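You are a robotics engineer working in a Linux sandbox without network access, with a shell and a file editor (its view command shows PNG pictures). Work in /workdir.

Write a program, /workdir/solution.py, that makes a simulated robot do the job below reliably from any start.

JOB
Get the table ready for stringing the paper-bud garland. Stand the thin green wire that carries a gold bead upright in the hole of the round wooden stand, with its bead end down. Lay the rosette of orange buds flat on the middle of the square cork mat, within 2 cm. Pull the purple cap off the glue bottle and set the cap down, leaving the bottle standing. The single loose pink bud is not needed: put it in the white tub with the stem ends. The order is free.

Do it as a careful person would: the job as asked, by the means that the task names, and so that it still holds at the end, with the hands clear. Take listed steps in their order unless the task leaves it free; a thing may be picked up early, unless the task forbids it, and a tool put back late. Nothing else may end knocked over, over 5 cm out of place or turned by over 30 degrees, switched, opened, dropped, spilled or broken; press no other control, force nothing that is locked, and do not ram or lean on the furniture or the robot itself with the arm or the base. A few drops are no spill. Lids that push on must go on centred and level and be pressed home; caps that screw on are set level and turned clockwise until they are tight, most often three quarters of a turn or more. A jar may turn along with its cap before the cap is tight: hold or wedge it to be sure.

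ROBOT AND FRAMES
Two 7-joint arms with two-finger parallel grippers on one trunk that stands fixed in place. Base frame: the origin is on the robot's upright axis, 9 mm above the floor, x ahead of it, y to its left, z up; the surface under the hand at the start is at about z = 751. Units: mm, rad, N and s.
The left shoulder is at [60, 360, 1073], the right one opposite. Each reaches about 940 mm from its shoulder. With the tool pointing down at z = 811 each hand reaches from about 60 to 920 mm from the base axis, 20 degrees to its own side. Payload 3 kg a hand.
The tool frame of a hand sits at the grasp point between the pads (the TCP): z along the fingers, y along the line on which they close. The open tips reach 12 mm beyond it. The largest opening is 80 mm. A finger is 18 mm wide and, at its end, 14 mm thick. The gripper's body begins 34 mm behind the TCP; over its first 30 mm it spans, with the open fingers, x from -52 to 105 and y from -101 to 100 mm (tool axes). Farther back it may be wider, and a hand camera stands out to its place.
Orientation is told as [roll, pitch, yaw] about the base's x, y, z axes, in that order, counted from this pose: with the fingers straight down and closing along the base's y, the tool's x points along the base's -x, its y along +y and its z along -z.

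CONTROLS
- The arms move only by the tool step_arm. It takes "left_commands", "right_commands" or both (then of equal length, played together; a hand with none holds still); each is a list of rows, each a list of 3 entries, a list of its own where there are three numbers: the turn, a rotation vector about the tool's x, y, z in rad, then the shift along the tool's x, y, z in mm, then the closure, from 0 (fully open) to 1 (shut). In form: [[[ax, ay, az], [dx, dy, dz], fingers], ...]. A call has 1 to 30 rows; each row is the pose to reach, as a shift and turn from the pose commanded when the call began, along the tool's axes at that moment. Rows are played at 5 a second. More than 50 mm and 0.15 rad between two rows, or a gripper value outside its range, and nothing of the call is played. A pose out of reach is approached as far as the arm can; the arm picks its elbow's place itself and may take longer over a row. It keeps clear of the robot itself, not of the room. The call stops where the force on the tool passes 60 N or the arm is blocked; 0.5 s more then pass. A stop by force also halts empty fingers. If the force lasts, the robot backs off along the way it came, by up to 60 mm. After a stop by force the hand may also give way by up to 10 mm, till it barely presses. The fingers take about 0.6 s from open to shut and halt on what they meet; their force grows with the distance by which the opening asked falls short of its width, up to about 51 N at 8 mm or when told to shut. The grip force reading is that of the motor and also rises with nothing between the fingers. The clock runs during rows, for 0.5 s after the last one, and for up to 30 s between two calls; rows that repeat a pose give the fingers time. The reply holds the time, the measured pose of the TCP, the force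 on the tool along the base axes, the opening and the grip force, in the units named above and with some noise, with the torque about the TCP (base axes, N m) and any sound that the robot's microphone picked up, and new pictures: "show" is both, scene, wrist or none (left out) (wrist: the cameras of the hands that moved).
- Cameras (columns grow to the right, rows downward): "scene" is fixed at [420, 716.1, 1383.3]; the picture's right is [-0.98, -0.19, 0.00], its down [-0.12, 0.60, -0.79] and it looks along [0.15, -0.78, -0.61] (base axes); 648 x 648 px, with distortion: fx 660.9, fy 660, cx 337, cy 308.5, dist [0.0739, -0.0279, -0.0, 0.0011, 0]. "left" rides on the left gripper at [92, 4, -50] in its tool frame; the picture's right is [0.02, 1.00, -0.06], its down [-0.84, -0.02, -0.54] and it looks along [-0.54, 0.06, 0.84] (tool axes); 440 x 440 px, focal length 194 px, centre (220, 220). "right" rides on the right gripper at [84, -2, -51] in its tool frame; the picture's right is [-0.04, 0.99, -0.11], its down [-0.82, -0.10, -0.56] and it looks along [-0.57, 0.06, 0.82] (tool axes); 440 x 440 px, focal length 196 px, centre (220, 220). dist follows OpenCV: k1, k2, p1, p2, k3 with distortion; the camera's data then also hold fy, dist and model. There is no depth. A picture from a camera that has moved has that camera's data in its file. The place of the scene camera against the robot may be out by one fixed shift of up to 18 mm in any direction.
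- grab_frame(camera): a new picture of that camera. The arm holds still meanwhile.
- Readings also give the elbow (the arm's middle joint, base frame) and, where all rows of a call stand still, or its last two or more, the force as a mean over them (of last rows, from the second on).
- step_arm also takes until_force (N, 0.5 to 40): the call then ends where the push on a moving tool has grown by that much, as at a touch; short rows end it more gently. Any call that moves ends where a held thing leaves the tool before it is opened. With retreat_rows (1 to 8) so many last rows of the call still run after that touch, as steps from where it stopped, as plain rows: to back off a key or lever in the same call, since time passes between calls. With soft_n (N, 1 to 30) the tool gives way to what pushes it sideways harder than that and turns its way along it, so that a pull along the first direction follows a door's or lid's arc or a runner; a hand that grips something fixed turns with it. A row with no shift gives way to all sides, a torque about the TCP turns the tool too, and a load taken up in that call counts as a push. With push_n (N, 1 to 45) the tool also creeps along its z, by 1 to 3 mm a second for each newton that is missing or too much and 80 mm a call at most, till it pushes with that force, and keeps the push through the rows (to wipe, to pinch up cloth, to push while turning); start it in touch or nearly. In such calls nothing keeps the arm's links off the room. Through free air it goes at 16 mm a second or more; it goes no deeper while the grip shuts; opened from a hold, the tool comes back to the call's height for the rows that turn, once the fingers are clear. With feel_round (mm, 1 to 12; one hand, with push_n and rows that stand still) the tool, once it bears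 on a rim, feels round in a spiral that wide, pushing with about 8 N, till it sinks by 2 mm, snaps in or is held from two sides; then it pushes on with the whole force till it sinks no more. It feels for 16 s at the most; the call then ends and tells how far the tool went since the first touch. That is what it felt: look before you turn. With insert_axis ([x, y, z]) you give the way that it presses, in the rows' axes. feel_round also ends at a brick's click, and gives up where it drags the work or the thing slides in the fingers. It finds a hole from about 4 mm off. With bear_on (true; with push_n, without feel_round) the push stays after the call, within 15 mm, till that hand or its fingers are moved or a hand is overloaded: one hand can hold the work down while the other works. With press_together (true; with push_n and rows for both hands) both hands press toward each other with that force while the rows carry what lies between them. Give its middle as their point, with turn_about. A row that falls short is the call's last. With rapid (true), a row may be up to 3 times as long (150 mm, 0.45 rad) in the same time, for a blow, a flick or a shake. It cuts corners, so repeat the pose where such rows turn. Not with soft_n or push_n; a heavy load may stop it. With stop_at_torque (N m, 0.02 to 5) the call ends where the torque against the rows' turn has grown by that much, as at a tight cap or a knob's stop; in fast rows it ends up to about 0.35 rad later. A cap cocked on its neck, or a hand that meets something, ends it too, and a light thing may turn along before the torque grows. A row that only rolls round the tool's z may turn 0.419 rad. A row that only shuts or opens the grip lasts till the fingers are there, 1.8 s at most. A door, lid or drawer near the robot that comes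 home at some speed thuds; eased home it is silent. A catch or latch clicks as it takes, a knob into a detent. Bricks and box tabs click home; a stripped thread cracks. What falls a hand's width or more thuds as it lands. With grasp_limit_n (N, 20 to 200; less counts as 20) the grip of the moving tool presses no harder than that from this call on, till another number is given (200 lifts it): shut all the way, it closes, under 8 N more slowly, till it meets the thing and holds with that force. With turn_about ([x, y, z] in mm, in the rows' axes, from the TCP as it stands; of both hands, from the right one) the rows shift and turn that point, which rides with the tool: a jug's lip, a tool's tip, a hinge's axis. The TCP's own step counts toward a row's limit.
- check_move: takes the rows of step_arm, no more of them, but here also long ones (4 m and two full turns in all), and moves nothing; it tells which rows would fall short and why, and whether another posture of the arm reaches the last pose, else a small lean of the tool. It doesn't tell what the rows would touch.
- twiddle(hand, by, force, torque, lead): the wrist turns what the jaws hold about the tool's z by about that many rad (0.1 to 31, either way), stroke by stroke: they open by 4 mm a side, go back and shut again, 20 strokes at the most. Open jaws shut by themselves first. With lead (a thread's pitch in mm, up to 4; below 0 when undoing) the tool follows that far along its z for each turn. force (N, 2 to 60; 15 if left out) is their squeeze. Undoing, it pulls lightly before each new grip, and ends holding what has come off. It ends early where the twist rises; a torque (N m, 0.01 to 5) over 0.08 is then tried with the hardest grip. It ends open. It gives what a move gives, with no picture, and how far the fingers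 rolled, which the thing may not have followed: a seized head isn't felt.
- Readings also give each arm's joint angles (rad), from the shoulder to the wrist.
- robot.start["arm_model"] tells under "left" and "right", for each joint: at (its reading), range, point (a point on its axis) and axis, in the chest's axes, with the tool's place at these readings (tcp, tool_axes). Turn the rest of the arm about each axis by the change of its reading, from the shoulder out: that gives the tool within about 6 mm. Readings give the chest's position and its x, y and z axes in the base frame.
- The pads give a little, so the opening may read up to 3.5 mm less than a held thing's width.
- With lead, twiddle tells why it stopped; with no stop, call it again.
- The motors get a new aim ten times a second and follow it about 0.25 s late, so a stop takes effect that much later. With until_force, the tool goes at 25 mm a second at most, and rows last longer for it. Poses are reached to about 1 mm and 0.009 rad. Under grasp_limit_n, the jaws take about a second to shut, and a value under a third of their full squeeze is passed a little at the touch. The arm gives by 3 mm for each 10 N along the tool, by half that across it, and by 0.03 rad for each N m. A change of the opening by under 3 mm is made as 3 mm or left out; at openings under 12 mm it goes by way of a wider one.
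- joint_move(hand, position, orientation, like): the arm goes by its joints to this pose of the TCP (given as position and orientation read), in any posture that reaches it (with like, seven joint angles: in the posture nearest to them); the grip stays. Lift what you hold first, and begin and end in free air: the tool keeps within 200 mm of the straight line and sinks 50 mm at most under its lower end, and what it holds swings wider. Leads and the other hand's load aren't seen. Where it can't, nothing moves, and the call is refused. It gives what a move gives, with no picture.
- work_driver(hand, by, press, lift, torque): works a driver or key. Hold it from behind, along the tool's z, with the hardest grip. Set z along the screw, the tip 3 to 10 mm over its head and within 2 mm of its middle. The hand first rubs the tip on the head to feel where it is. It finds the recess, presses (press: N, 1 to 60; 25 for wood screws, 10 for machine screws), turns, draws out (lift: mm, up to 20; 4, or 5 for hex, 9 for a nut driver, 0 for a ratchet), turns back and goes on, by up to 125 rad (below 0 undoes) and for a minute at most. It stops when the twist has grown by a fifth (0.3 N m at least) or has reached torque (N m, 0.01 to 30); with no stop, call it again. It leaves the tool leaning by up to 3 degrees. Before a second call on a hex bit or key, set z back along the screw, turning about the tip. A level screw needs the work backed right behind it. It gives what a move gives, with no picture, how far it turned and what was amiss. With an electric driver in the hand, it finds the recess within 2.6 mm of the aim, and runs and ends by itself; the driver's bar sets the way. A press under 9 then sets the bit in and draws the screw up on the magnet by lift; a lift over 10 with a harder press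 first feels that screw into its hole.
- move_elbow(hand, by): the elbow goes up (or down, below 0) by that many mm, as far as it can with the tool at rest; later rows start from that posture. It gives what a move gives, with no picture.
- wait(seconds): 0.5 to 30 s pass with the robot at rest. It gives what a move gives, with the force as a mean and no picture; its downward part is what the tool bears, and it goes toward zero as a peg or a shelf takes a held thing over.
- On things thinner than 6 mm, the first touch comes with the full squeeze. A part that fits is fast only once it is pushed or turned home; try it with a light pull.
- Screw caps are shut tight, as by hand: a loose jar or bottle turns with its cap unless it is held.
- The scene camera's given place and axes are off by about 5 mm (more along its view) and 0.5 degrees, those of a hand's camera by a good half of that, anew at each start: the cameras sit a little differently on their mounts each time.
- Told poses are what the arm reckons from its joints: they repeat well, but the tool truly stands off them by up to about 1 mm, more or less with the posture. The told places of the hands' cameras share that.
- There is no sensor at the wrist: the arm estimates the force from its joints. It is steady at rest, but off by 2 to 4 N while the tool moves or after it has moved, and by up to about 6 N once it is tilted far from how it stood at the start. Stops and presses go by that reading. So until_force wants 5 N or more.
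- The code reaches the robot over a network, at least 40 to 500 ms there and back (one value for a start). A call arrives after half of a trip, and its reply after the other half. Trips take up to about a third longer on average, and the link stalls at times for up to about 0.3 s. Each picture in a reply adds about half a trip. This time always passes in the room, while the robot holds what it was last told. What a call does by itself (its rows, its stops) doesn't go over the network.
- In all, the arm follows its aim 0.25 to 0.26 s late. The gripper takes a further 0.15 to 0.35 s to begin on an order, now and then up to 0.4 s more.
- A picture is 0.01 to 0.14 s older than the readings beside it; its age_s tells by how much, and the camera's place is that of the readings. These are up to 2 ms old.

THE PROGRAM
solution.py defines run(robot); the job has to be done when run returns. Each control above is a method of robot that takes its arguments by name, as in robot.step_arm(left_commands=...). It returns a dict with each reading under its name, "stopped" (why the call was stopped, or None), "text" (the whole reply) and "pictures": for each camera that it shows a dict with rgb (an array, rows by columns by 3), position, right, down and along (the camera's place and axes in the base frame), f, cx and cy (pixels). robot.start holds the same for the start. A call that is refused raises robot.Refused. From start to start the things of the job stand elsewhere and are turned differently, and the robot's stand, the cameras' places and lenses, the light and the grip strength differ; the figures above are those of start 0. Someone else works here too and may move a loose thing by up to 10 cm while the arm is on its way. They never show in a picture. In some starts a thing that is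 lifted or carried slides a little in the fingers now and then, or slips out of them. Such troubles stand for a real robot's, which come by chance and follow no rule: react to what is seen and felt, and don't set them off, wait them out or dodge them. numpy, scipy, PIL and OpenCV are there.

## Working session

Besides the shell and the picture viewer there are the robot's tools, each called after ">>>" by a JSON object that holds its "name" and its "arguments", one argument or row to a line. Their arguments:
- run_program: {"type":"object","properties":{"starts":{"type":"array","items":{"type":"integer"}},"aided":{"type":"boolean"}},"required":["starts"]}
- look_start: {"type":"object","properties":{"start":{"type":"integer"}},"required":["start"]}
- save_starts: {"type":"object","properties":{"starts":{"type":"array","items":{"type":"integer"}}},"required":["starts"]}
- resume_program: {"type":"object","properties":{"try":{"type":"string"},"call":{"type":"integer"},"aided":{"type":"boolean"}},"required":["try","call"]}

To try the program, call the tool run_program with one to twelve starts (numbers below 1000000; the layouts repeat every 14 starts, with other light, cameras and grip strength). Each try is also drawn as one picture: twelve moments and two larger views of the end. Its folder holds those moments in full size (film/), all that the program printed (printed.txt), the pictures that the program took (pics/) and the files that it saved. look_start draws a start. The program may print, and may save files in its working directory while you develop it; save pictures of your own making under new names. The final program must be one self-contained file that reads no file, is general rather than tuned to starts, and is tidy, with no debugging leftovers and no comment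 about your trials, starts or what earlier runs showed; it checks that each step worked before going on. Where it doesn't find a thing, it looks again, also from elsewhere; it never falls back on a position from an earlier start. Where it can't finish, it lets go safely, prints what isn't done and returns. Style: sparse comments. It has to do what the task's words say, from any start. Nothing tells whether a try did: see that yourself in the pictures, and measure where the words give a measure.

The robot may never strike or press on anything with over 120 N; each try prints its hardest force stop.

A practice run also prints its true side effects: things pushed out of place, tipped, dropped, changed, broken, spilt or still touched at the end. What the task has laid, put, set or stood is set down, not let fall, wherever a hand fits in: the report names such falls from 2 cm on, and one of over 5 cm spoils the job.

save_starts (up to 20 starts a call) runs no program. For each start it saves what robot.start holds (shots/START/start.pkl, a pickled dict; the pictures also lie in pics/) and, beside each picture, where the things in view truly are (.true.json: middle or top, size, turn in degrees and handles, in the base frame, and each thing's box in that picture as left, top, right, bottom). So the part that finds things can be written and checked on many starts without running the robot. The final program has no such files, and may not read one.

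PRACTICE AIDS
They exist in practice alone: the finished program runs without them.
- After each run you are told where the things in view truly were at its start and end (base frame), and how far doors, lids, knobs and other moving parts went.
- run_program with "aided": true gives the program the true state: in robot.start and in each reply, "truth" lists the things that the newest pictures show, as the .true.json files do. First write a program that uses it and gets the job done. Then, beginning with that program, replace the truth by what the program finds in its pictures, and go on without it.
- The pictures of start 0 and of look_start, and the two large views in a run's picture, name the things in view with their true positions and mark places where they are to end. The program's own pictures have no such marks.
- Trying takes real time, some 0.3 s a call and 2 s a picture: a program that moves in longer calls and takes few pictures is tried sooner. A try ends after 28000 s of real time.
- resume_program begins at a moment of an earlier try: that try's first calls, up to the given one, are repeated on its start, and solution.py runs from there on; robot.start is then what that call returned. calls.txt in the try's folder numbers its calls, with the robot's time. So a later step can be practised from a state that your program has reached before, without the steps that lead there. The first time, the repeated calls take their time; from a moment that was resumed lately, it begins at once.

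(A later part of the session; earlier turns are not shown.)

```bash
cd /workdir && sed -n 331,660p dev/src/g_job.py
```

```text
            arm.move(pose)
            arm.shut(FIRM_GRIP)
        if not low < arm.gap < high:
            raise Trouble('the fingers did not shut on the collar of the bottle')
        arm.load = Load('bottle', GRASPS['bottle'].points, pose, arm.joints)
        lift, there = route[3].position[2] - route[2].position[2], pose.moved(at(goal - bottle.xy, 0.))
        arm.move(pose.raised(lift), 6)
        arm.move(there.raised(lift), 16)
        height = self.touch_down(arm, there, min(lift, 20), 6)
        if height is None or height > 14:
            raise Trouble('the bottle did not come down where it should')
        arm.open(GRASPS['bottle'].opening, gently=True)
        self.things['bottle'] = replace(bottle, xy=goal)
        arm.move(there.raised(95), 20)
        if norm(self.confirm('bottle', arm).xy - goal) < 4:
            self.things['bottle'].xy = goal

    def move_bottle_aside(self, plans):
        self.need('bottle')
        points = np.vstack([stack(plan.route).place(HAND_POINTS).reshape(-1, 3) for plan in plans]
                           + [plan.arm.chain.link_points(plan.starts[0][None])[0] for plan in plans])
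        points = points[points[:, 2] < self.table + BOTTLE_TOP + 60]
        spots, costs = self.bottle_spots(self.scene.obstacles('bottle'))
        distances = cKDTree(points[:, :2]).query(spots)[0]
        costs = np.where(distances > 70, costs + 20 * ramp(distances, 130, 70), np.inf)
        totals = {k: costs[k] + plan.cost for k in np.argsort(costs)[:8]
                  if np.isfinite(costs[k]) and (plan := self.carrying_plan(spots[k]))}
        if not totals:
            raise Trouble('there is no room to move the bottle aside')
        self.carry_bottle(spots[min(totals, key=totals.get)])

    def bottle_is_home(self):
        return self.bottle_home is None or norm(self.things['bottle'].xy - self.bottle_home) < 20

    def return_bottle(self):
        self.need('bottle')
        spots, _ = self.scene.free_spots(self.scene.obstacles('bottle'), BOTTLE_RADIUS + 4, 1)
        if not len(spots) or norm(spots - self.bottle_home).min() > 42:
            raise Trouble('the place of the bottle is taken')
        self.bottle_home = spots[norm(spots - self.bottle_home).argmin()]
        self.carry_bottle(self.bottle_home)

    # The cap

    def uncapping_plan(self, spots, costs):
        """One hand holds the bottle from its own side, the other pulls the cap up from across."""
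        obstacles, plans = self.scene.obstacles('bottle'), []
        for holder in self.arms:
            options = list(product(range(len(spots)), (-85, -70, -100, -55, -115, -40)))
            holds, pulls = [], []
            for k, yaw in options:
                hold = tool(at(spots[k], self.table + BODY_HOLD), yaw * holder.outward, 85, 180).backed(2)
                pull = tool(at(spots[k], self.table + CAP_HOLD), yaw * holder.outward + 180, 25)
                holds.append([hold.backed(60).raised(110), hold.backed(60), hold])
                pulls.append([pull.backed(40).raised(30), pull, pull.raised(PULL)])
            plans.append(choose([costs[k] + abs(yaw + 85) / 10 for k, yaw in options], Leg(holder, holds, obstacles, 80),
                                Leg(self.other(holder), pulls, obstacles, PULL_OPENING)))
        return cheapest(plans)

    def cap_rest_plan(self, arm, *poses):
        """Where to set the cap down; the poses, of which the last one does it, are given for a cap at the origin."""
        obstacles, bottle = self.scene.obstacles(), self.things['bottle'].xy
        spots, room = self.scene.free_spots(obstacles, 36)
        off_way = cKDTree(np.linspace(bottle, self.bottle_home, 30)).query(spots)[0]
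        costs = norm(spots - arm.pose.position[:2]) / 12 + 20 * ramp(room, 80, 36) + 60 * ramp(off_way, 90, 45)
        options = list(product(np.argsort(costs)[:50], range(0, 360, 30)))
        routes = [[pose.turned(turn('z', yaw), 0.).moved(at(spots[k], self.table))
                   for pose in (poses[-1].raised(42), *poses)] for k, yaw in options]
        if routes:
            ends = stack(routes)[:, -1]
            apart = cKDTree(self.other(arm).outline()[:, :2]).query(ends.place(HAND_POINTS[::2])[..., :2])[0].min(1)
            costs = costs[[k for k, _ in options]] + 5 * norm(arm.pose.rotation_to(ends)) + 200 * ramp(apart, 50, 20)
            if plan := choose(costs, Leg(arm, routes, obstacles, 30)):
                return plan
        raise Trouble('there is no room to set the cap down')

    def rest_cap(self, arm, plan):
        self.travel(arm, plan.starts[0], CARRY)
        self.set_down(arm, plan.route[-1], (-8, 20))
        self.things['cap'] = Thing('cap', plan.route[-1].position[:2])
        self.placed.add('cap')
        self.scene.check('cap', arm)

    def cap_is_on(self, arm):
        view = self.scene.look(arm)
        axis = at(self.things['bottle'].xy, self.table) + np.outer(np.arange(112, 122), UP)
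        return view.read(view.violet, axis[:, None] + at(circles(1.5, 4)[0], 0.)).mean() > .5

    def cap_is_down(self):
        return 'cap' in self.placed and not self.things['cap'].lying

    def fetch_cap(self):
        """Stands up a cap that has fallen; where there is no room for that, lays it where there is."""
        self.need('cap')
        slant = self.things['cap'].lying and cheapest(self.slant_plan(arm, 'cap') for arm in self.arms)
        if slant and slant.cost < 40:
            arm = slant.arm
            self.pick('cap', arm, self.slant_plan)
            poses = [seated((CAP_LENGTH / 2 + 1) * UP, 0, -CAP_STANDING_LEAN, CAP_SEAT)]
        else:
            arm = self.able_arm('cap', self.grasp_plan)
            cap = self.pick('cap', arm, self.grasp_plan)
            poses = [seated(CAP_RADIUS * UP, cap.yaw, CAP_TAKING_LEAN, CAP_SEAT)] * cap.lying
            poses.append(arm.load.refuge.moved(-at(cap.xy, self.table + cap.base)))
        self.rest_cap(arm, self.cap_rest_plan(arm, *poses))

    def uncap(self):
        if self.cap_off:
            return self.fetch_cap()
        self.need('bottle')

        def in_place():
            return self.uncapping_plan([self.things['bottle'].xy], [0])

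        plan = in_place()
        if not plan:
            spots, costs = self.bottle_spots(self.scene.obstacles('bottle'))
            costs += norm(spots - (540, -40)) / 10
            order = np.argsort(costs)[:150]
            plan = self.uncapping_plan(spots[order], costs[order])
            if not plan:
                raise Trouble('there is no room to hold the bottle')
            self.carry_bottle(plan.legs[1].routes[plan.option][1].position[:2])
        plan, route = self.approach('bottle', in_place, 2, HOVER + 50)
        holder, puller = plan.arm, self.other(plan.arm)
        if self.bottle_home is None:
            self.bottle_home = self.things['bottle'].xy
        if self.failures['cap'] and not self.cap_is_on(holder):
            return self.note_cap_off()
        holder.move(route[-1], 10, until_force=10)
        if not 30 < holder.shut(FULL_GRIP) < 44:
            raise Trouble('the fingers did not shut on the bottle')
        across = holder.pose.axes[:2, 1]
        centre = self.things['bottle'].xy
        self.things['bottle'] = replace(self.things['bottle'],
                                        xy=centre + across * (across @ (holder.pose.position[:2] - centre)))
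        self.pull_cap(holder, puller, plan)
        holder.feel(-8 * UP)
        holder.open(gently=True)
        self.withdraw(holder)

    def note_cap_off(self):
        self.cap_off = True
        self.scene.sought.append('cap')

    def pull_cap(self, holder, puller, plan):
        hover, grip, _ = plan.legs[1].routes[plan.option]
        shift = at(self.things['bottle'].xy - grip.position[:2], 0.)
        puller.opening = PULL_OPENING
        self.travel(puller, plan.starts[1], HOVER + 50)
        puller.move(hover.moved(shift))
        puller.move(grip.moved(shift), 8, until_force=10)
        if not 5 < puller.shut(FULL_GRIP) < 15:
            raise Trouble('the fingers did not shut on the cap')
        rest = self.cap_rest_plan(puller, Pose((CAP_HOLD - CAP_PROFILE[0][1]) * UP, grip.axes))
        puller.nudge(PULL * UP, 2)
        if self.cap_is_on(holder):
            raise Trouble('the cap did not come off')
        self.note_cap_off()
        puller.load = Load('cap', GRASPS['cap'].points, rest.route[-1], rest.starts[0])
        puller.nudge(-48 * unit(at(grip.axes[:, 2], 0.)))
        if not self.holds(puller):
            raise Slip('the cap did not stay in the fingers')
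        self.rest_cap(puller, rest)

    # The wire

    def threading_plan(self, arm, *ignored):
        stand, costs, routes = self.things['stand'], [], []
        radial = bearing(stand.xy - arm.chain.shoulder[:2])
        for swing in range(-120, 121, 8):
            pose = upright(at(stand.xy, self.table + STAND_TOP), radial + swing)
            routes.append([pose.moved(turn('z', radial + swing) @ shift)
                           for shift in ((-50, 20, 50), (-24, 10, 12), (0, 0, 0), (0, 0, -THREAD_DEPTH))])
            costs.append(abs(swing) / 20)
        obstacles = self.scene.obstacles('stand', *ignored)
        return choose(costs, Leg(arm, routes, obstacles, GRASPS['wire'].opening, STRETCHED))

    def overreach(self, xy):
        return min(norm(at(xy, self.table + STAND_TOP) - arm.chain.shoulder) for arm in self.arms) - THREAD_REACH

    def cane_plan(self, arm, kind, *ignored):
        return self.slant_plan(arm, kind, *ignored, hold='cane')

    def drawing_plan(self, arm, *ignored):
        """The wire's long end reaches aslant behind the stand and pushes it square to its own length."""
        start, costs, routes = self.things['stand'].xy, [], []
        radial, obstacles = bearing(start - arm.chain.shoulder[:2]), self.scene.obstacles('stand', *ignored)
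        for side, swing in product((-1, 1), range(16, 49, 4)):
            yaw = radial + side * swing
            push = at(heading(yaw + side * 90), 0.)
            goals = start + np.outer(np.arange(8, STROKE + 1, 2), push[:2])
            goal = next((xy for xy in goals if self.overreach(xy) < -5), goals[-1])
            cost = norm(goal - self.stand_home) + 4 * max(self.overreach(goal), 0)
            cost += 25 * (obstacles.highest(start, goal, STAND_RADIUS - 6) > SCRAP_HEIGHT)
            for dip in (0, 8, 16):
                touch = at(start, self.table + STAND_TOP / 2) - STAND_RADIUS * push
                pose = seated(touch, yaw + 180, dip - CANE_LEAN, CANE_TOUCH)
                beside = pose.moved(-9 * push)
                routes.append([beside.moved(at(-20 * heading(radial), 45.)), beside, pose.moved(at(goal - start, 0.))])
                costs.append(cost + dip / 3 + obstacles.tip_hazard(stack(routes[-1]).place(CANE_POINTS)).sum())
        return choose(costs, Leg(arm, routes, obstacles, 2 * BEAD_RADIUS, STRETCHED))

    def draw_stand_nearer(self):
        """Slides the stand the little way that it takes to reach its hole, with the wire as a cane."""
        if self.stand_home is None:
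            self.stand_home = self.things['stand'].xy
        arm = self.able_arm('wire', self.cane_plan, self.drawing_plan)
        self.pick('wire', arm, self.cane_plan)
        arm.load.points = CANE_POINTS
        for _ in range(MOST_STROKES):
            _, (_, beside, drawn) = self.approach('stand', lambda: self.drawing_plan(arm), 1, CARRY)
            arm.move(beside, 5, until_force=8)
            arm.move(drawn, 3)
            arm.nudge(8 * unit(beside.position - drawn.position))
            arm.move(arm.pose.raised(45), 15)
            if not self.holds(arm):
                raise Slip('the wire has left the fingers')
            if self.overreach(self.confirm('stand', arm).xy) < 1:
                return self.let_go(arm)
        raise Trouble('the stand does not come nearer')

    def stand_wire(self):
        self.need('wire', 'stand')
        if self.overreach(self.things['stand'].xy) > 3:
            return self.draw_stand_nearer()
        arm = self.able_arm('wire', self.slant_plan, self.threading_plan)
        self.pick('wire', arm, self.slant_plan)
        _, route = self.approach('stand', lambda: self.threading_plan(arm), 1, CARRY)
        self.thread(arm, route[1], route[2])
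        arm.nudge(1.3 * UP)
        arm.open(GRASPS['wire'].opening, gently=True)
        arm.move(arm.pose.backed(45), 10)
        if not shows_wire_standing(self.scene.look(arm), self.table, self.things['stand']):
            raise Trouble('the wire does not stand')
        self.placed.add('wire')
        self.withdraw(arm)

    def wire_stands(self):
        return 'wire' in self.placed and 'wire' not in self.scene.seen

    def wire_tip(self, arm, view):
        pose = arm.pose
        found = self.holds(arm) and find_held_wire(view, pose.position + pose.axes @ BEAD_SEAT, pose.axes @ WIRE_WAY)
        if not found or found[1] @ -UP < np.cos(np.radians(MOST_WIRE_TILT)):
            raise Slip('the wire has slipped in the fingers')
        return found[0]

    def thread(self, arm, beside, pose):
        """Sets the tip over the hole by eye, and probes round that place until it sinks in."""
        for offset in PROBES:
            arm.move(beside, 15)
            view = self.scene.look(arm)
            tip, hole = self.wire_tip(arm, view), find_hole(view, self.table, self.things['stand'])
            if hole is None:
                raise Trouble('the hole is not to be seen')
            self.things['stand'].xy = hole
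            arm.settle(arm.pose.moved(at(hole + offset - tip[:2], 0.)))
            arm.feel(UP * (pose.position[2] - THREAD_DEPTH - 4 - arm.pose.position[2]))
            depth = pose.position[2] - arm.pose.position[2]
            if depth > 7:
                self.wire_tip(arm, self.scene.look(arm))
                return
            arm.nudge(max(depth + 10, 6) * UP)
        raise Trouble('the wire does not find the hole')

    # The whole

    def let_go(self, arm, slipped=False):
        """Sets down what the hand still holds, and brings it clear."""
        load = arm.load
        if load and (not slipped or self.holds(arm)):
            if load.kind == 'bottle':
                arm.move(load.refuge.raised(max(arm.pose.position[2] - load.refuge.position[2], 12)), 16)
            else:
                arm.move(arm.pose.raised(25), 12)
                self.travel(arm, arm.chain.solve(load.refuge.raised(45), load.joints), CARRY)
            self.touch_down(arm, load.refuge, 12 if load.kind == 'bottle' else 25, 10)
            if load.kind == 'cap':
                self.things['cap'] = Thing('cap', load.refuge.position[:2])
                self.placed.add('cap')
        if load or arm.pose.position[2] < self.table + HOVER + 20:
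            arm.open(min(arm.gap + 30, 80), gently=True)
            self.withdraw(arm)

    def recover(self, trouble):
        for arm in sorted(self.arms, key=lambda arm: (not arm.load, -arm.pose.position[2])):
            for _ in range(3):
                try:
                    self.let_go(arm, isinstance(trouble, Slip))
                    break
                except Trouble as more:
                    trouble = more

    def do(self):
        steps = {'bud': ('put the pink bud in the tub', self.bud_is_away, lambda: self.transfer('bud', 'tub')),
                 'rosette': ('lay the rosette on the mat', self.rosette_is_laid, lambda: self.transfer('rosette', 'mat')),
                 'cap': ('take the cap off the bottle', self.cap_is_down, self.uncap),
                 'wire': ('stand the wire in its hole', self.wire_stands, self.stand_wire),
                 'bottle': ('put the bottle back', self.bottle_is_home, self.return_bottle)}
        for _ in range(MOST_ROUNDS):
            kind, name = 'table', 'look over the table'
            try:
                self.survey(*(() if self.scene.ground else (NEAR, OUTWARD, FAR, INWARD)))
                kind = next((k for k, (_, done, _) in steps.items() if self.failures[k] < MOST_TRIES and not done()), None)
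                if not kind:
                    break
                name, _, step = steps[kind]
                step()
            except Trouble as trouble:
                print(f'Could not {name}: {trouble}.')
                self.failures[kind] += 1
                self.recover(trouble)
                if self.failures['table'] >= MOST_TRIES:
                    break
        undone = [name for name, done, _ in steps.values() if not done()]
        print('Not done: ' + '; '.join(undone) + '.' if undone else 'The table is ready.')


def run(robot):
    Job(robot).do()
```

```bash
cd /workdir && cat dev/fake.py; cat dev/mk.py; cat dev/src/x_debug.py 2>/dev/null; ls dev dev/src
```

```text
"""fake.py FROM TO [v]: the job's logic on made-up layouts with a purely kinematic robot"""
import os; os.environ['OMP_NUM_THREADS']=os.environ['OPENBLAS_NUM_THREADS']='1'
import sys,time,traceback,copy; sys.path.insert(0,'/workdir/dev')
from offline import *
cv2.setNumThreads(1)
REL={k:np.array([things_of(G[l][0])[k].xy-things_of(G[l][0])['tub'].xy for l in range(14)]) for k in('stand','bottle','rosette','bud')}
RAD={'stand':35,'bottle':20,'rosette':27,'bud':22}
def layout(seed):
    rng=np.random.default_rng(seed); lay=seed%14; T,g=G[lay]; W=things_of(T); g=copy.deepcopy(g)
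    if seed>=14:
        c=np.rint((rng.uniform((535,50),(735,295))-W['tub'].xy)/4).astype(int)
        for k in g: g[k]=np.roll(g[k],(c[1],c[0]),(-2,-1))
        g['empty'][5:]|=ndimage.binary_fill_holes(g['empty'][0])
        for t in W.values(): t.xy=t.xy+4*c
        for k in REL: del W[k]
        gr=Ground.__new__(Ground); gr.__dict__.update(g)
        for k in REL:
            ob=Obstacles(gr,0,W.values())
            for _ in range(9999):
                xy=W['tub'].xy+REL[k][rng.integers(14)]+rng.normal(0,40,2)
                d=min(norm(np.r_[xy-(60,s*360),285]) for s in(-1,1))
                if GRID.read(ob.room,xy)>RAD[k]+GAP and d<975 and xy[0]>330: break
            W[k]=Thing(k,xy,rng.uniform(0,360)*(k in('bud','rosette')))
    return lay,T['white tub']['foot_top_z'][0],g,W
GAP=int(os.environ.get('GAP',15))
def play(self,rows,**o):
    r=self.readings=dict(self.readings); S.calls+=1
    for arm,rs in rows.items():
        P=arm.pose; q=arm.joints
        for k,(rot,sh,c) in enumerate(rs):
            if k<len(rs)-1 and norm(np.subtract(sh,rs[-1][1]))<40 and norm(np.subtract(rot,rs[-1][0]))<.1: continue
            goal=Pose(P.position+P.axes@sh,P.axes@Rotation.from_rotvec(rot).as_matrix())
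            q=arm.chain.inverse(stack([goal]),q[None],16 if k==len(rs)-1 else 12)[0][0]
        E=arm.chain.forward(q[None])[0][0]
        r[arm.side+'_position']=E.position; r[arm.side+'_joint angles']=q
        r[arm.side+'_orientation']=Rotation.from_matrix(E.axes@FINGERS_DOWN).as_euler('xyz'); r[arm.side+'_finger_gap']=max(80*(1-c),S.block.get(arm,0))
class S: pass
def shut(arm,force,opening=0.):
    h=arm.pose.position[2]-S.table; S.block[arm]=37 if 50<h<70 else 20 if 70<h<115 else 11
    arm.opening=opening; arm.play([arm.row()]); return arm.gap
_open=Arm.open
def opn(arm,*a,**k):
    S.block[arm]=0; L=arm.load
    if L:
        P=arm.pose
        if L.kind=='wire' and (P.axes@WIRE_WAY)[2]<-.99 and L.points is not CANE_POINTS: del S.W['wire']
        elif L.kind=='cap': S.W['cap']=Thing('cap',P.position[:2])
        else:
            t=S.W[L.kind]; xy=t.xy+(P.position-L.refuge.position)[:2]
            S.W[L.kind]=replace(t,xy=xy,base=6*(norm(xy-S.W['mat'].xy)<30)+3*(norm(xy-S.W['tub'].xy)<30))
    _open(arm,*a,**k)
_move=Arm.move
def move(arm,goal,pace=40,**o):
    if pace==3 and arm.load and arm.load.kind=='wire':
        d=(goal.position-arm.pose.position)[:2]; S.W['stand']=replace(S.W['stand'],xy=S.W['stand'].xy+d-11*unit(d))
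    _move(arm,goal,pace,**o)
def survey(sc,stations):
    for s in (*stations,PARKED): sc.go_both(s)
    sc.seen={k for k in sc.sought if k in S.W}; sc.things.update({k:replace(S.W[k]) for k in sc.seen}); sc.ground=S.ground
def check(sc,k,arm): sc.things[k]=replace(S.W[k]); return sc.things[k]
def touch_down(j,arm,pose,a,b): arm.move(pose.raised(a)); arm.move(pose); return 0.
Link.play=play; Arm.shut=shut; Arm.open=opn; Arm.move=move; Scene.survey=survey; Scene.check=check; Job.touch_down=touch_down
Scene.look=lambda *a:None; Job.holds=lambda *a:True; Arm.feel=lambda *a,**k:True; sol.shows_wire_standing=lambda *a:True
Job.cap_is_on=lambda j,arm: sys._getframe(1).f_code.co_name!='pull_cap'
Job.thread=lambda j,arm,beside,pose:(arm.move(beside),arm.move(pose.raised(-10)))
def one(seed,verbose=False):
    lay,S.table,g,S.W=layout(seed); S.block={}; S.calls=0; S.ground=Ground.__new__(Ground); S.ground.__dict__.update(g); W0=dict(S.W)
    class Rb: start=pickle.load(open('/workdir/shots/%d/start.pkl'%lay,'rb'))
    j=Job(Rb); j.scene.table=S.table; j.scene.felt=True; out=[]; t=time.time()
    def pr(s):
        e=sys.exc_info()[2]; out.append(s.replace('Could not ','')+(' @'+'/'.join(f.name for f in traceback.extract_tb(e)[1:] if f.name[0]!='<') if e else ''))
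    sol.print=pr
    try: j.do()
    except Exception: out.append('CRASH '+traceback.format_exc()[-400:])
    mv={k:int(norm(S.W[k].xy-W0[k].xy)) for k in('stand','bottle') if norm(S.W[k].xy-W0[k].xy)>1}
    print(seed,'OK' if out[-1].startswith('The table') else 'FAIL','%ds %d calls'%(time.time()-t,S.calls),mv,*['\n     %dx %s'%(n,s) for s,n in Counter(out).items() if s[:8] not in('The tabl','Not done')],flush=True)
    return j,W0
def draw(seed,W=None):
    lay,table,g,W0=layout(seed); h=cv2.applyColorMap((g['heights']*9).clip(0,255).astype(np.uint8),cv2.COLORMAP_JET)[...,::-1].copy()
    for t in W0.values(): cv2.polylines(h,[footprint(t,1)],True,(255,0,255) if t.kind=='bottle' else (255,255,255))
    for t in (W or {}).values():
        if t.kind not in W0 or norm(t.xy-W0[t.kind].xy)>2: cv2.polylines(h,[footprint(t,1)],True,(0,255,0))
    im=cv2.resize(np.ascontiguousarray(h[70:330,50:250].transpose(1,0,2)[::-1,::-1]),None,fx=1.5,fy=1.5,interpolation=0); cv2.putText(im,str(seed),(5,290),0,.7,(255,255,0),2); return im
if __name__=='__main__':
    if sys.argv[1]=='draw': sheet([draw(int(s)) for s in sys.argv[2:]],3)
    elif sys.argv[1]=='these':
        for s in sys.argv[2:]: one(int(s))
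    else:
        for seed in range(int(sys.argv[1]),int(sys.argv[2])): one(seed)
import sys,glob
src=''.join(open(f).read() for f in sorted(glob.glob('/workdir/dev/src/*.py')))
for t in sys.argv[1:]:
    if t!='final': src+='\n\n'+open('/workdir/dev/'+t+'.py').read()
open('/workdir/solution.py','w').write(src)
print(len(src.splitlines()),'lines')
dev:
crop.py
data.py
e_ros.py
ed.py
ev1.py
ev2.py
ev_cap.py
ev_flat.py
ev_held.py
ev_stand.py
fake.py
gmap.py
grounds.pkl
holes.py
kin.py
layouts.pkl
lib0.py
lib1.py
load.py
mk.py
mkres.py
mont.py
moves.py
offline.py
pecks.py
pics.py
ros_w.py
src
sum.py
t1.py
t2.py
t3.py
tab.py
tab2.py
tr.sh
x_debug.py
x_draw.py
x_e.py
x_geo.py
x_reach.py
x_survey.py
x_thr.py
x_wire.py

dev/src:
a_base.py
b_view.py
c_find.py
d_arm.py
e_plan.py
f_scene.py
g_job.py
```

```bash
cd /workdir && cat dev/src/b_view.py dev/src/c_find.py
```

```text
# ---------------------------------------------------------------- pictures

class View:
    """One picture with its camera, and how much each of its pixels has of the colours that matter."""

    def __init__(self, picture, side, mount):
        self.side = side
        self.rgb = picture['rgb'].astype(np.float32)
        self.told = np.array([picture[k] for k in ('position', 'right', 'down', 'along')], float)
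        self.remount(mount)
        self.focal = np.array([picture['f'], picture.get('fy', picture['f'])], float)
        self.centre = np.array([picture['cx'], picture['cy']], float) - 0.5
        self.dist = np.array(picture.get('dist', np.zeros(5)), float)
        self.light = self.rgb.mean(2)
        r, g, b = cv2.split(self.rgb / (self.rgb.max(2, keepdims=True) + 10))
        self.blue = ramp(b - r, .3, .55) * ramp(g - r, .03, .15) * ramp(b - g, -.02, .08)
        self.solid = 1 - self.blue
        self.warm = ramp(r - b, .08, .25) * ramp(g - b, -.04, .04) * ramp(r - g, -.06, .02)
        self.purple = ramp(np.minimum(r, b) - g, .03, .14) * ramp(b - r, 0, .1) * ramp(b - g, .2, .35)
        self.violet = ramp(r - g, -.05, .04) * ramp(b - r, 0, .1) * ramp(b - g, .2, .35)
        self.pink = ramp(r - g, .06, .2) * ramp(b - g, -.08, .02) * ramp(b - r, .35, .15)
        self.green = ramp(g - r, .04, .16) * ramp(g - b, -.16, .02)
        self.gold = ramp(r - b, -.3, 0)
        self.pale = ramp(np.minimum(np.minimum(r, g), b), .45, .6)

    def remount(self, mount):
        """Corrects the camera's told pose by a shift and a turn in its own axes."""
        self.origin = self.told[0] + mount[:3] @ self.told[1:]
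        self.axes = Rotation.from_rotvec(mount[3:]).as_matrix() @ self.told[1:]

    def distort(self, n):
        if not self.dist.any():
            return n
        k1, k2, p1, p2, k3 = self.dist
        x, y = n[..., 0], n[..., 1]
        r = np.minimum(x * x + y * y, 1.)
        tangent = np.stack([2 * p1 * x * y + p2 * (r + 2 * x * x), p1 * (r + 2 * y * y) + 2 * p2 * x * y], -1)
        return n * (1 + r * (k1 + r * (k2 + r * k3)))[..., None] + tangent

    def project(self, points):
        c = (points - self.origin) @ self.axes.T
        pixels = self.distort(np.clip(c[..., :2] / np.maximum(c[..., 2:], 1.), -3, 3)) * self.focal + self.centre
        return np.where(c[..., 2:] > 1, pixels, -99.)

    def ray(self, pixels):
        n = goal = (np.asarray(pixels, float) - self.centre) / self.focal
        for _ in range(4 * self.dist.any()):
            n = n + goal - self.distort(n)
        return unit(at(n, 1.) @ self.axes)

    def on_plane(self, pixels, z):
        ray = self.ray(pixels)
        return (self.origin + ray * ((z - self.origin[2]) / np.minimum(ray[..., 2], -1e-3))[..., None])[..., :2]

    def read(self, image, points):
        return sample(image, self.project(points))

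    def framed(self, pixels):
        return ((pixels > 0) & (pixels < np.array(self.light.shape[::-1]) - 1)).all(-1)

    def pixel_size(self, point):
        return max((point - self.origin) @ self.axes[2], 1.) / self.focal[0]

    def spots(self, image, z, least, most):
        """The middle pixel and all pixels of each patch of that colour whose area, at that height, is in bounds."""
        for pixels in blobs(image > .4, 2):
            weights = image[pixels[:, 1], pixels[:, 0]]
            middle = np.average(pixels, 0, weights)
            point = at(self.on_plane(middle, z), z)
            area = weights.sum() * self.pixel_size(point) ** 2 * (self.ray(middle) @ self.axes[2])
            if 200 < norm(point[:2]) < 1100 and least < area < most:
                yield middle, pixels

    def islands(self, z, least, most):
        """Middles of the things on the blue cloth whose half width is within the bounds."""
        cover = cv2.medianBlur((self.read(self.blue, at(GRID.xy, z)) < .5).astype(np.uint8), 3)
        width = cv2.distanceTransform(cover, cv2.DIST_L2, 5) * GRID.step
        peaks = (width >= cv2.dilate(width, disc(4)) - 2) & (width > least) & (width < most)
        return [GRID.corner + GRID.step * cells.mean(0) for cells in blobs(peaks)]

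    def edges(self, points, image, reach, count=56):
        """Looks for the edge of a colour round the outline of a convex body: normals, distances, how clean."""
        hull = cv2.convexHull(self.project(points).astype(np.float32))[:, 0].astype(float)
        sides = np.roll(hull, -1, 0) - hull
        run = np.r_[0, np.cumsum(norm(sides))]
        marks = (np.arange(count) + .5) * run[-1] / count
        k = np.clip(np.searchsorted(run, marks) - 1, 0, len(hull) - 1)
        outline = hull[k] + unit(sides[k]) * (marks - run[k])[:, None]
        normals = unit(sides[k])[:, ::-1] * [1, -1]
        pixels = outline[:, None] + normals[:, None] * np.linspace(-reach, reach, 15)[:, None]
        values = sample(image, pixels)
        clean = (values[:, :2].mean(1) - values[:, -2:].mean(1) > .6) & self.framed(pixels).all(1)
        return normals, (outline * normals).sum(1) + (values.mean(1) - .5) * 2 * reach * 15 / 14, clean

    def fit(self, parts, xy, z, yaw=None, reaches=(14, 8, 4, 3)):
        """Fits convex parts, each with its colour, to the picture: place, yaw and the share of outline matched."""
        def placed(points, guess):
            return points @ turn('z', guess[2]).T + at(guess[:2], z)

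        def misfit(guess):
            return np.concatenate([(self.project(placed(points, guess)) @ normals.T).max(0) + guess[3] - distances
                                   for (points, _), (normals, distances, _) in zip(parts, found)])

        guess = np.array([*xy, yaw or 0., 0.])
        size = self.pixel_size(at(xy, z))
        for reach in reaches:
            found = [self.edges(placed(points, guess), image, max(2.5, min(reach, np.ptp(points[:, 0]) / 3) / size))
                     for points, image in parts]
            clean = np.concatenate([part[2] for part in found])
            if clean.mean() < .2:
                return guess[:2], guess[2], 0.
            stiffness = np.array([.02, .02, 9. if yaw is None else .02, 1.5])
            start = guess * [1, 1, 1, 0]
            guess = least_squares(lambda g: np.r_[misfit(g)[clean], (g - start) * stiffness], guess,
                                  loss='soft_l1', f_scale=.7, max_nfev=6).x
        matched = clean & (abs(misfit(guess)) < 1 + .8 / size)
        return guess[:2], guess[2], matched.mean() * ramp(abs(guess[3]), 2.5 + 2 / size, 1.2 + 1.5 / size)


# ---------------------------------------------------------------- finding the things

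@dataclass
class Thing:
    kind: str
    xy: np.ndarray
    yaw: float = 0.
    base: float = 0.
    score: float = 1.
    lying: bool = False
    view: View = field(default=None, repr=False)

    def covers(self, xy, size):
        return (abs((xy - self.xy) @ turn('z', self.yaw)[:2, :2]) < np.divide(size, 2)).all(-1)


def bed(view, xy, known):
    """The height and the colour of what a small thing would lie on at that place."""
    if 'tub' in known and known['tub'].covers(xy, np.subtract(TUB_SIZE, 8)):
        return TUB_FLOOR, np.maximum(view.pale, view.blue)
    if 'mat' in known and known['mat'].covers(xy, MAT_SIDE + 6):
        return MAT_TOP, np.maximum(view.warm, view.blue)
    return 0, view.blue


def corner_yaw(view, xy, z, folds, radius):
    cover = view.read(view.solid, at(xy + circles(radius + np.array([-4, 0, 4]), 72), z)).mean(0)
    return -np.degrees(np.angle(np.fft.fft(cover)[folds])) / folds


def last_known(kind, known):
    return [(known[kind].xy, known[kind].yaw)] if kind in known else []


def find_mat(view, table, known):
    shape, z = np.vstack([slab((MAT_SIDE, MAT_SIDE), height) for height in (0, MAT_TOP)]), table + MAT_TOP
    guesses = [(xy, corner_yaw(view, xy, z, 4, 58) + 45) for xy in view.islands(z, 40, 62)]
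    for xy, yaw in guesses + last_known('mat', known):
        if view.read(view.warm, at(xy + circles((33, 40)), z)).mean() > .45:
            xy, yaw, score = view.fit([(shape, view.solid)], xy, table, yaw)
            yield Thing('mat', xy, yaw, 0, score)


def find_tub(view, table, known):
    shape, z = np.vstack([slab(TUB_SIZE, TUB_TOP, 12), slab(np.subtract(TUB_SIZE, 22), 0, 12)]), table + TUB_TOP
    guesses = [(xy, corner_yaw(view, xy, z, 2, 66) + 90) for xy in view.islands(z - 8, 42, 74)]
    for xy, yaw in guesses + last_known('tub', known):
        if view.read(view.pale, at(xy + circles((15, 25, 35)), z)).mean() > .5:
            xy, yaw, score = view.fit([(shape, view.solid)], xy, table, yaw, (18, 14, 8, 4, 3))
            yield Thing('tub', xy, yaw, 0, score)


def find_stand(view, table, known):
    shape = lathe(((STAND_RADIUS, 0), (STAND_RADIUS, STAND_TOP)))
    for xy in view.islands(table + STAND_TOP / 2, 28, 48) + [xy for xy, _ in last_known('stand', known)]:
        xy, _, score = view.fit([(shape, view.solid)], xy, table)
        top = at(xy + circles((10, 16, 22, 28)), table + STAND_TOP)
        light = view.read(view.light, top)
        plain = np.mean(abs(light - np.median(light)) < .25 * np.median(light))
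        yield Thing('stand', xy, 0, 0, score * ramp(plain, .4, .8) * (.7 + .3 * view.read(view.warm, top).mean()))


def find_bottle(view, table, known):
    for top, height in ((COLLAR_PROFILE + CAP_PROFILE, 103), (COLLAR_PROFILE, 96)):
        parts = [(lathe(BODY_PROFILE), view.solid), (lathe(top), view.purple)]
        for middle, _ in view.spots(view.purple, table + height, 100, 1200):
            xy, _, score = view.fit(parts, view.on_plane(middle, table + height), table, reaches=(8, 5, 3))
            yield Thing('bottle', xy, 0, 0, score)


def likeness(outline, pixels):
    """How well two convex shapes in a picture cover each other, whatever their place and size."""
    hulls = []
    for points in (outline, (pixels[:, None] + circles(.4, 4)).reshape(-1, 2)):
        hull = cv2.convexHull(points.astype(np.float32))
        area, x, y = (cv2.moments(hull)[k] + 1e-6 for k in ('m00', 'm10', 'm01'))
        hulls.append(((hull - [x / area, y / area]) * 100 / np.sqrt(area)).astype(np.float32))
    return cv2.intersectConvexConvex(*hulls)[0] / 100 ** 2


def find_cap(view, table, known):
    """A cap that is off its bottle; if it lies, the yaw points toward its open end."""
    shape = lathe(CAP_PROFILE) - (BOTTLE_TOP - CAP_LENGTH / 2) * UP
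    for middle, pixels in view.spots(view.violet, table + CAP_RADIUS, 50, 420):
        colour = ramp(sample(view.purple, pixels).mean(), .05, .25)
        base, ground = bed(view, view.on_plane(middle, table + CAP_RADIUS), known)
        if 'bottle' in known:
            axis = at(known['bottle'].xy, table) + np.outer(np.arange(0, BOTTLE_TOP, 8), UP) - view.origin
            if norm(np.cross(axis, view.ray(middle))).min() < BOTTLE_RADIUS + 2:
                continue
        for lying, height, yaws in ((False, CAP_LENGTH / 2, [0]), (True, CAP_RADIUS, range(0, 360, 5))):
            z = table + base + height
            xy = view.on_plane(middle, z)
            fit, yaw = max((likeness(view.project(shape @ turn('y', 90 * lying) @ turn('z', -yaw) + at(xy, z)), pixels),
                            yaw) for yaw in yaws)
            fit += .04 * (lying == ('cap' in known and known['cap'].lying))
            around = view.read(ground, at(xy + circles((18, 22)), z)).mean()
            yield Thing('cap', xy, yaw, base, colour * ramp(around, .1, .6) * ramp(fit, .5, 1), lying)


def rosette_on_cloth(view, xy, z):
    """Goes by the ring of orange heads round the dark stems: place, yaw, score."""
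    for span in (7, 1.6):
        places = xy + square(span, 9)
        red, _, blue = view.read(view.rgb, at(places[:, None, None] + circles((11, 14, 17, 21, 23, 25), 64), z)).T
        rings = (red - blue)[:, 3:].mean(1) - (red + blue)[:, :3].mean(1)
        waves = np.fft.fft(rings, axis=0)[8] / 64
        best = abs(waves).argmax()
        xy = places[best]
    yaw = -np.degrees(np.angle(waves[best])) / 8
    orange = view.read(view.warm, at(xy + np.multiply.outer((21.5, 23.5), heading(yaw + np.arange(8) * 45)), z))
    even = abs(waves[best]) / (rings[:, best].std() + 5)
    return xy, yaw, ramp(orange.mean(), .15, .5) * ramp(even, .2, .5)


def rosette_on_cork(view, xy, z):
    """Goes by the green star, as the heads hardly show on cork: place, yaw, score."""
    greenness = (view.rgb[..., 1] - view.rgb[..., 0]) / (view.rgb[..., :2].sum(2) + 10)
    radii = np.sqrt(np.linspace(2, 21 ** 2, 16))
    for _ in range(4):
        patch = xy + circles(radii, 64)
        star = view.read(greenness, at(patch, z)) - np.median(view.read(greenness, at(xy + circles((28, 31)), z)))
        xy = np.average(patch.reshape(-1, 2), 0, star.clip(1e-6).ravel())
    yaw = -np.degrees(np.angle(np.fft.fft(star[radii > 9].mean(0))[8])) / 8
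    cork = view.read(view.warm, at(xy + circles((24, 27)), z)).mean()
    return xy, yaw, ramp(star[radii < 15].mean(), .03, .09) * ramp(cork, .6, .9)


def find_rosette(view, table, known):
    """The yaw points along one of its eight buds."""
    green = cv2.GaussianBlur(view.read(view.green, at(GRID.xy, table + 6)), (0, 0), 9 / GRID.step)
    for cells in blobs((green >= cv2.dilate(green, disc(5))) & (green > .05)):
        middle = GRID.corner + GRID.step * cells.mean(0)
        base, ground = bed(view, middle, known)
        z = table + base + ROSETTE_TOP / 2
        if view.read(ground, at(middle + circles((34, 38)), z)).mean() < .3:
            continue
        for reader in (rosette_on_cloth, rosette_on_cork)[:1 + (base == MAT_TOP)]:
            xy, yaw, score = reader(view, middle, z)
            around = view.read(ground, at(xy + circles((32, 36)), z)).mean()
            yield Thing('rosette', xy, yaw, base, score * ramp(around, .3, .7))


def apart_from_rosette(xy, known):
    return 'rosette' not in known or norm(xy - known['rosette'].xy) > ROSETTE_RADIUS + 6


def find_bud(view, table, known):
    """The place is that of the head, the yaw points along the stem."""
    yaws = np.arange(0, 360, 4.)
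    for middle, _ in view.spots(view.pink, table + BUD_RADIUS, 8, 160):
        base, ground = bed(view, view.on_plane(middle, table + BUD_RADIUS), known)
        z = table + base + BUD_RADIUS
        xy = view.on_plane(middle, z)
        colours = view.read(view.rgb, at(xy + circles((1, 9, 11, 13, 15, 17, 19, 21), len(yaws)), z))
        red, green, blue = colours.transpose(2, 0, 1) / (colours.max(-1) + 10)
        magenta, stem = (red + blue) / 2 - green, (green - np.maximum(red, blue))[1:].mean(0)
        head = magenta[0].mean() - np.percentile(magenta[1], 85)
        stem -= np.maximum(np.roll(stem, 8), np.roll(stem, -8))
        yaw = bearing(np.maximum(stem - .6 * stem.max(), 0) @ heading(yaws))
        around = view.read(ground, at(xy + circles((11, 15, 20)), z)).mean()
        score = ramp(head, .04, .14) * ramp(stem.max(), .04, .12) * ramp(around, .5, .8)
        score *= ramp(view.read(view.warm, at(xy + circles((.5, 2)), z)).mean(), .7, .3)
        yield Thing('bud', xy, yaw, base, score * apart_from_rosette(xy, known))


def find_wire(view, table, known):
    """The place is that of the bead, the yaw points from the far end toward it."""
    z, yaws = table + BEAD_RADIUS, np.arange(0, 360, .5)
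    run = np.arange(WIRE_STUB + 4, WIRE_LENGTH - WIRE_STUB - 6, 2.)
    heights = z - run[:, None] * WIRE_SLOPE
    for middle, _ in view.spots(view.gold, z, 20, 200):
        xy = view.on_plane(middle, z)
        line, side = xy - circles(run, len(yaws)), heading(yaws + 90) * (1.5 + 1.7 * view.pixel_size(at(xy, z)))
        left, centre, right = (view.read(view.rgb[..., 2], at(line + k * side, heights)) for k in (-1, 0, 1))
        dips = np.clip((np.minimum(left, right) - centre) / (centre + 40), -.1, .15).mean(0)
        dips = ndimage.gaussian_filter1d(dips - np.median(dips), 1, mode='wrap')
        best = dips.argmax()
        around = view.read(view.blue, at(xy + circles((11, 15)), z)).mean()
        along = view.read(view.blue, at(line[:16, best] + [[side[best]], [-side[best]]], z)).mean()
        shine = view.read(view.warm, at(xy + circles((1, 3)), z)).mean()
        score = ramp(dips[best], .008, .035) * ramp(around, .5, .85) * ramp(along, .4, .8) * ramp(shine, 0, .2)
        yield Thing('wire', xy, yaws[best], 0, score * apart_from_rosette(xy, known))


def find_hole(view, table, stand):
    """The place of the dark spot with wood all round it in the middle of the stand, or None."""
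    places = stand.xy + square(8, 65)
    red = view.read(view.rgb[..., 0], at(places[:, None, None] + circles((.5, 1.2, 4.5), 12), table + STAND_TOP))
    dark = 1 - red[:, :2].mean((1, 2)) / (np.percentile(red[:, 2], 20, axis=1) + 1)
    if dark.max() < .2:
        return None
    return np.average(places, 0, (dark - .7 * dark.max()).clip(0) * (norm(places - places[dark.argmax()]) < 3))


def find_held_wire(view, bead, way):
    """The tip of the wire in the fingers and the way toward it, or None; bead and way say what is expected.

    The long end runs up the picture, and its width tells how close to the camera it passes.
    """
    red, green, blue = cv2.split(view.rgb)
    root = bead - BEAD_LENGTH / 2 * way
    column, row = view.project(root)

    def pixels(start, slope, rise):
        return np.stack(np.broadcast_arrays(start + slope * rise, row - rise), -1)

    starts, slopes = column + np.arange(-10, 10, .5), np.arange(-.7, .7, .007)
    cover = sample(view.green, pixels(starts[:, None, None], slopes[:, None], np.arange(20, row - 4, 4))).mean(-1)
    i, k = np.unravel_index(cover.argmax(), cover.shape)
    start, slope, rises = starts[i], slopes[k], np.arange(20, row - 2)
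    top = rises[np.cumsum(sample(view.green, pixels(start, slope, rises)) - .6).argmax()]
    if top < .4 * row:
        return None
    contrast = cv2.Sobel(green - (red + blue) / 2, cv2.CV_32F, 1, 0)
    for _ in range(2):
        starts, slopes = start + np.arange(-3, 3, .1), slope + np.arange(-.16, .16, .0005)
        ridge = sample(green - np.maximum(red, blue), pixels(starts[:, None], slope, np.arange(15, 45))).mean(1)
        start, sides = starts[ndimage.gaussian_filter1d(ridge, 10, mode='nearest').argmax()], []
        for side in (-1, 1):
            edge = sample(-side * contrast, pixels(start + 1.4 * side, slopes[:, None], np.arange(top / 3, top - 2)))
            sides.append((start + 1.4 * side, slopes[edge.mean(1).argmax()]))
        slope = (sides[0][1] + sides[1][1]) / 2

    left, right, middle = (view.ray(pixels(*line, .75 * top)) for line in (*sides, (start, slope)))
    width = norm(unit(np.cross(left, way)) - unit(np.cross(right, way)))
    upper = view.origin + middle * WIRE_WIDTH / max(width, .01) / norm(np.cross(middle, way))
    rays = view.ray(pixels(start, slope, np.arange(-16, 16, .25)))
    roots = view.origin + rays * (((root - view.origin) @ way) / (rays @ way))[:, None]
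    across = np.linalg.svd(way[None])[2][1:]
    face, rim = view.read(np.log(red + 20), roots[:, None, None] + circles((3.1, 5)) @ across).mean(2).T
    root = roots[np.argmax(face - rim)]
    way = unit(root - upper)
    return root + (WIRE_STUB + BEAD_LENGTH / 2) * way, way


def shows_wire_standing(view, table, stand):
    slopes = at(square(.16, 65), 1.)
    lines = at(stand.xy, table + STAND_TOP) + slopes[:, None, None] * np.linspace(76, 108, 32).reshape(4, -1, 1)
    return view.read(view.green, lines).mean(2).min(1).max() > .6


@dataclass
class Kind:
    finder: callable
    outline: np.ndarray
    height: int
    margin: int = 2
    symmetry: int = 0
    middle: float = None


KINDS = {
    'mat': Kind(find_mat, slab((MAT_SIDE, MAT_SIDE), 0)[:, :2], MAT_TOP + 1, symmetry=90, middle=MAT_TOP / 2),
    'tub': Kind(find_tub, slab(TUB_SIZE, 0, 12)[:, :2], TUB_TOP + 2, symmetry=180),
    'stand': Kind(find_stand, circles(STAND_RADIUS)[0], STAND_TOP + 2, middle=STAND_TOP / 2),
    'bottle': Kind(find_bottle, circles(BOTTLE_RADIUS)[0], BOTTLE_TOP + 8, margin=8),
    'rosette': Kind(find_rosette, circles(ROSETTE_RADIUS)[0], 15, symmetry=45, middle=ROSETTE_TOP / 2),
    'bud': Kind(find_bud, np.array([[-3., 0], [26, 0]]), 9, margin=5, symmetry=360, middle=BUD_RADIUS),
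    'wire': Kind(find_wire, np.array([[WIRE_STUB, 0.], [WIRE_STUB - WIRE_LENGTH, 0]]), 13, 6, 360, BEAD_RADIUS),
    'cap': Kind(find_cap, circles(10)[0], CAP_LENGTH + 2),
    'standing wire': Kind(None, circles(8)[0], WIRE_LENGTH + 20, margin=8),
}
```

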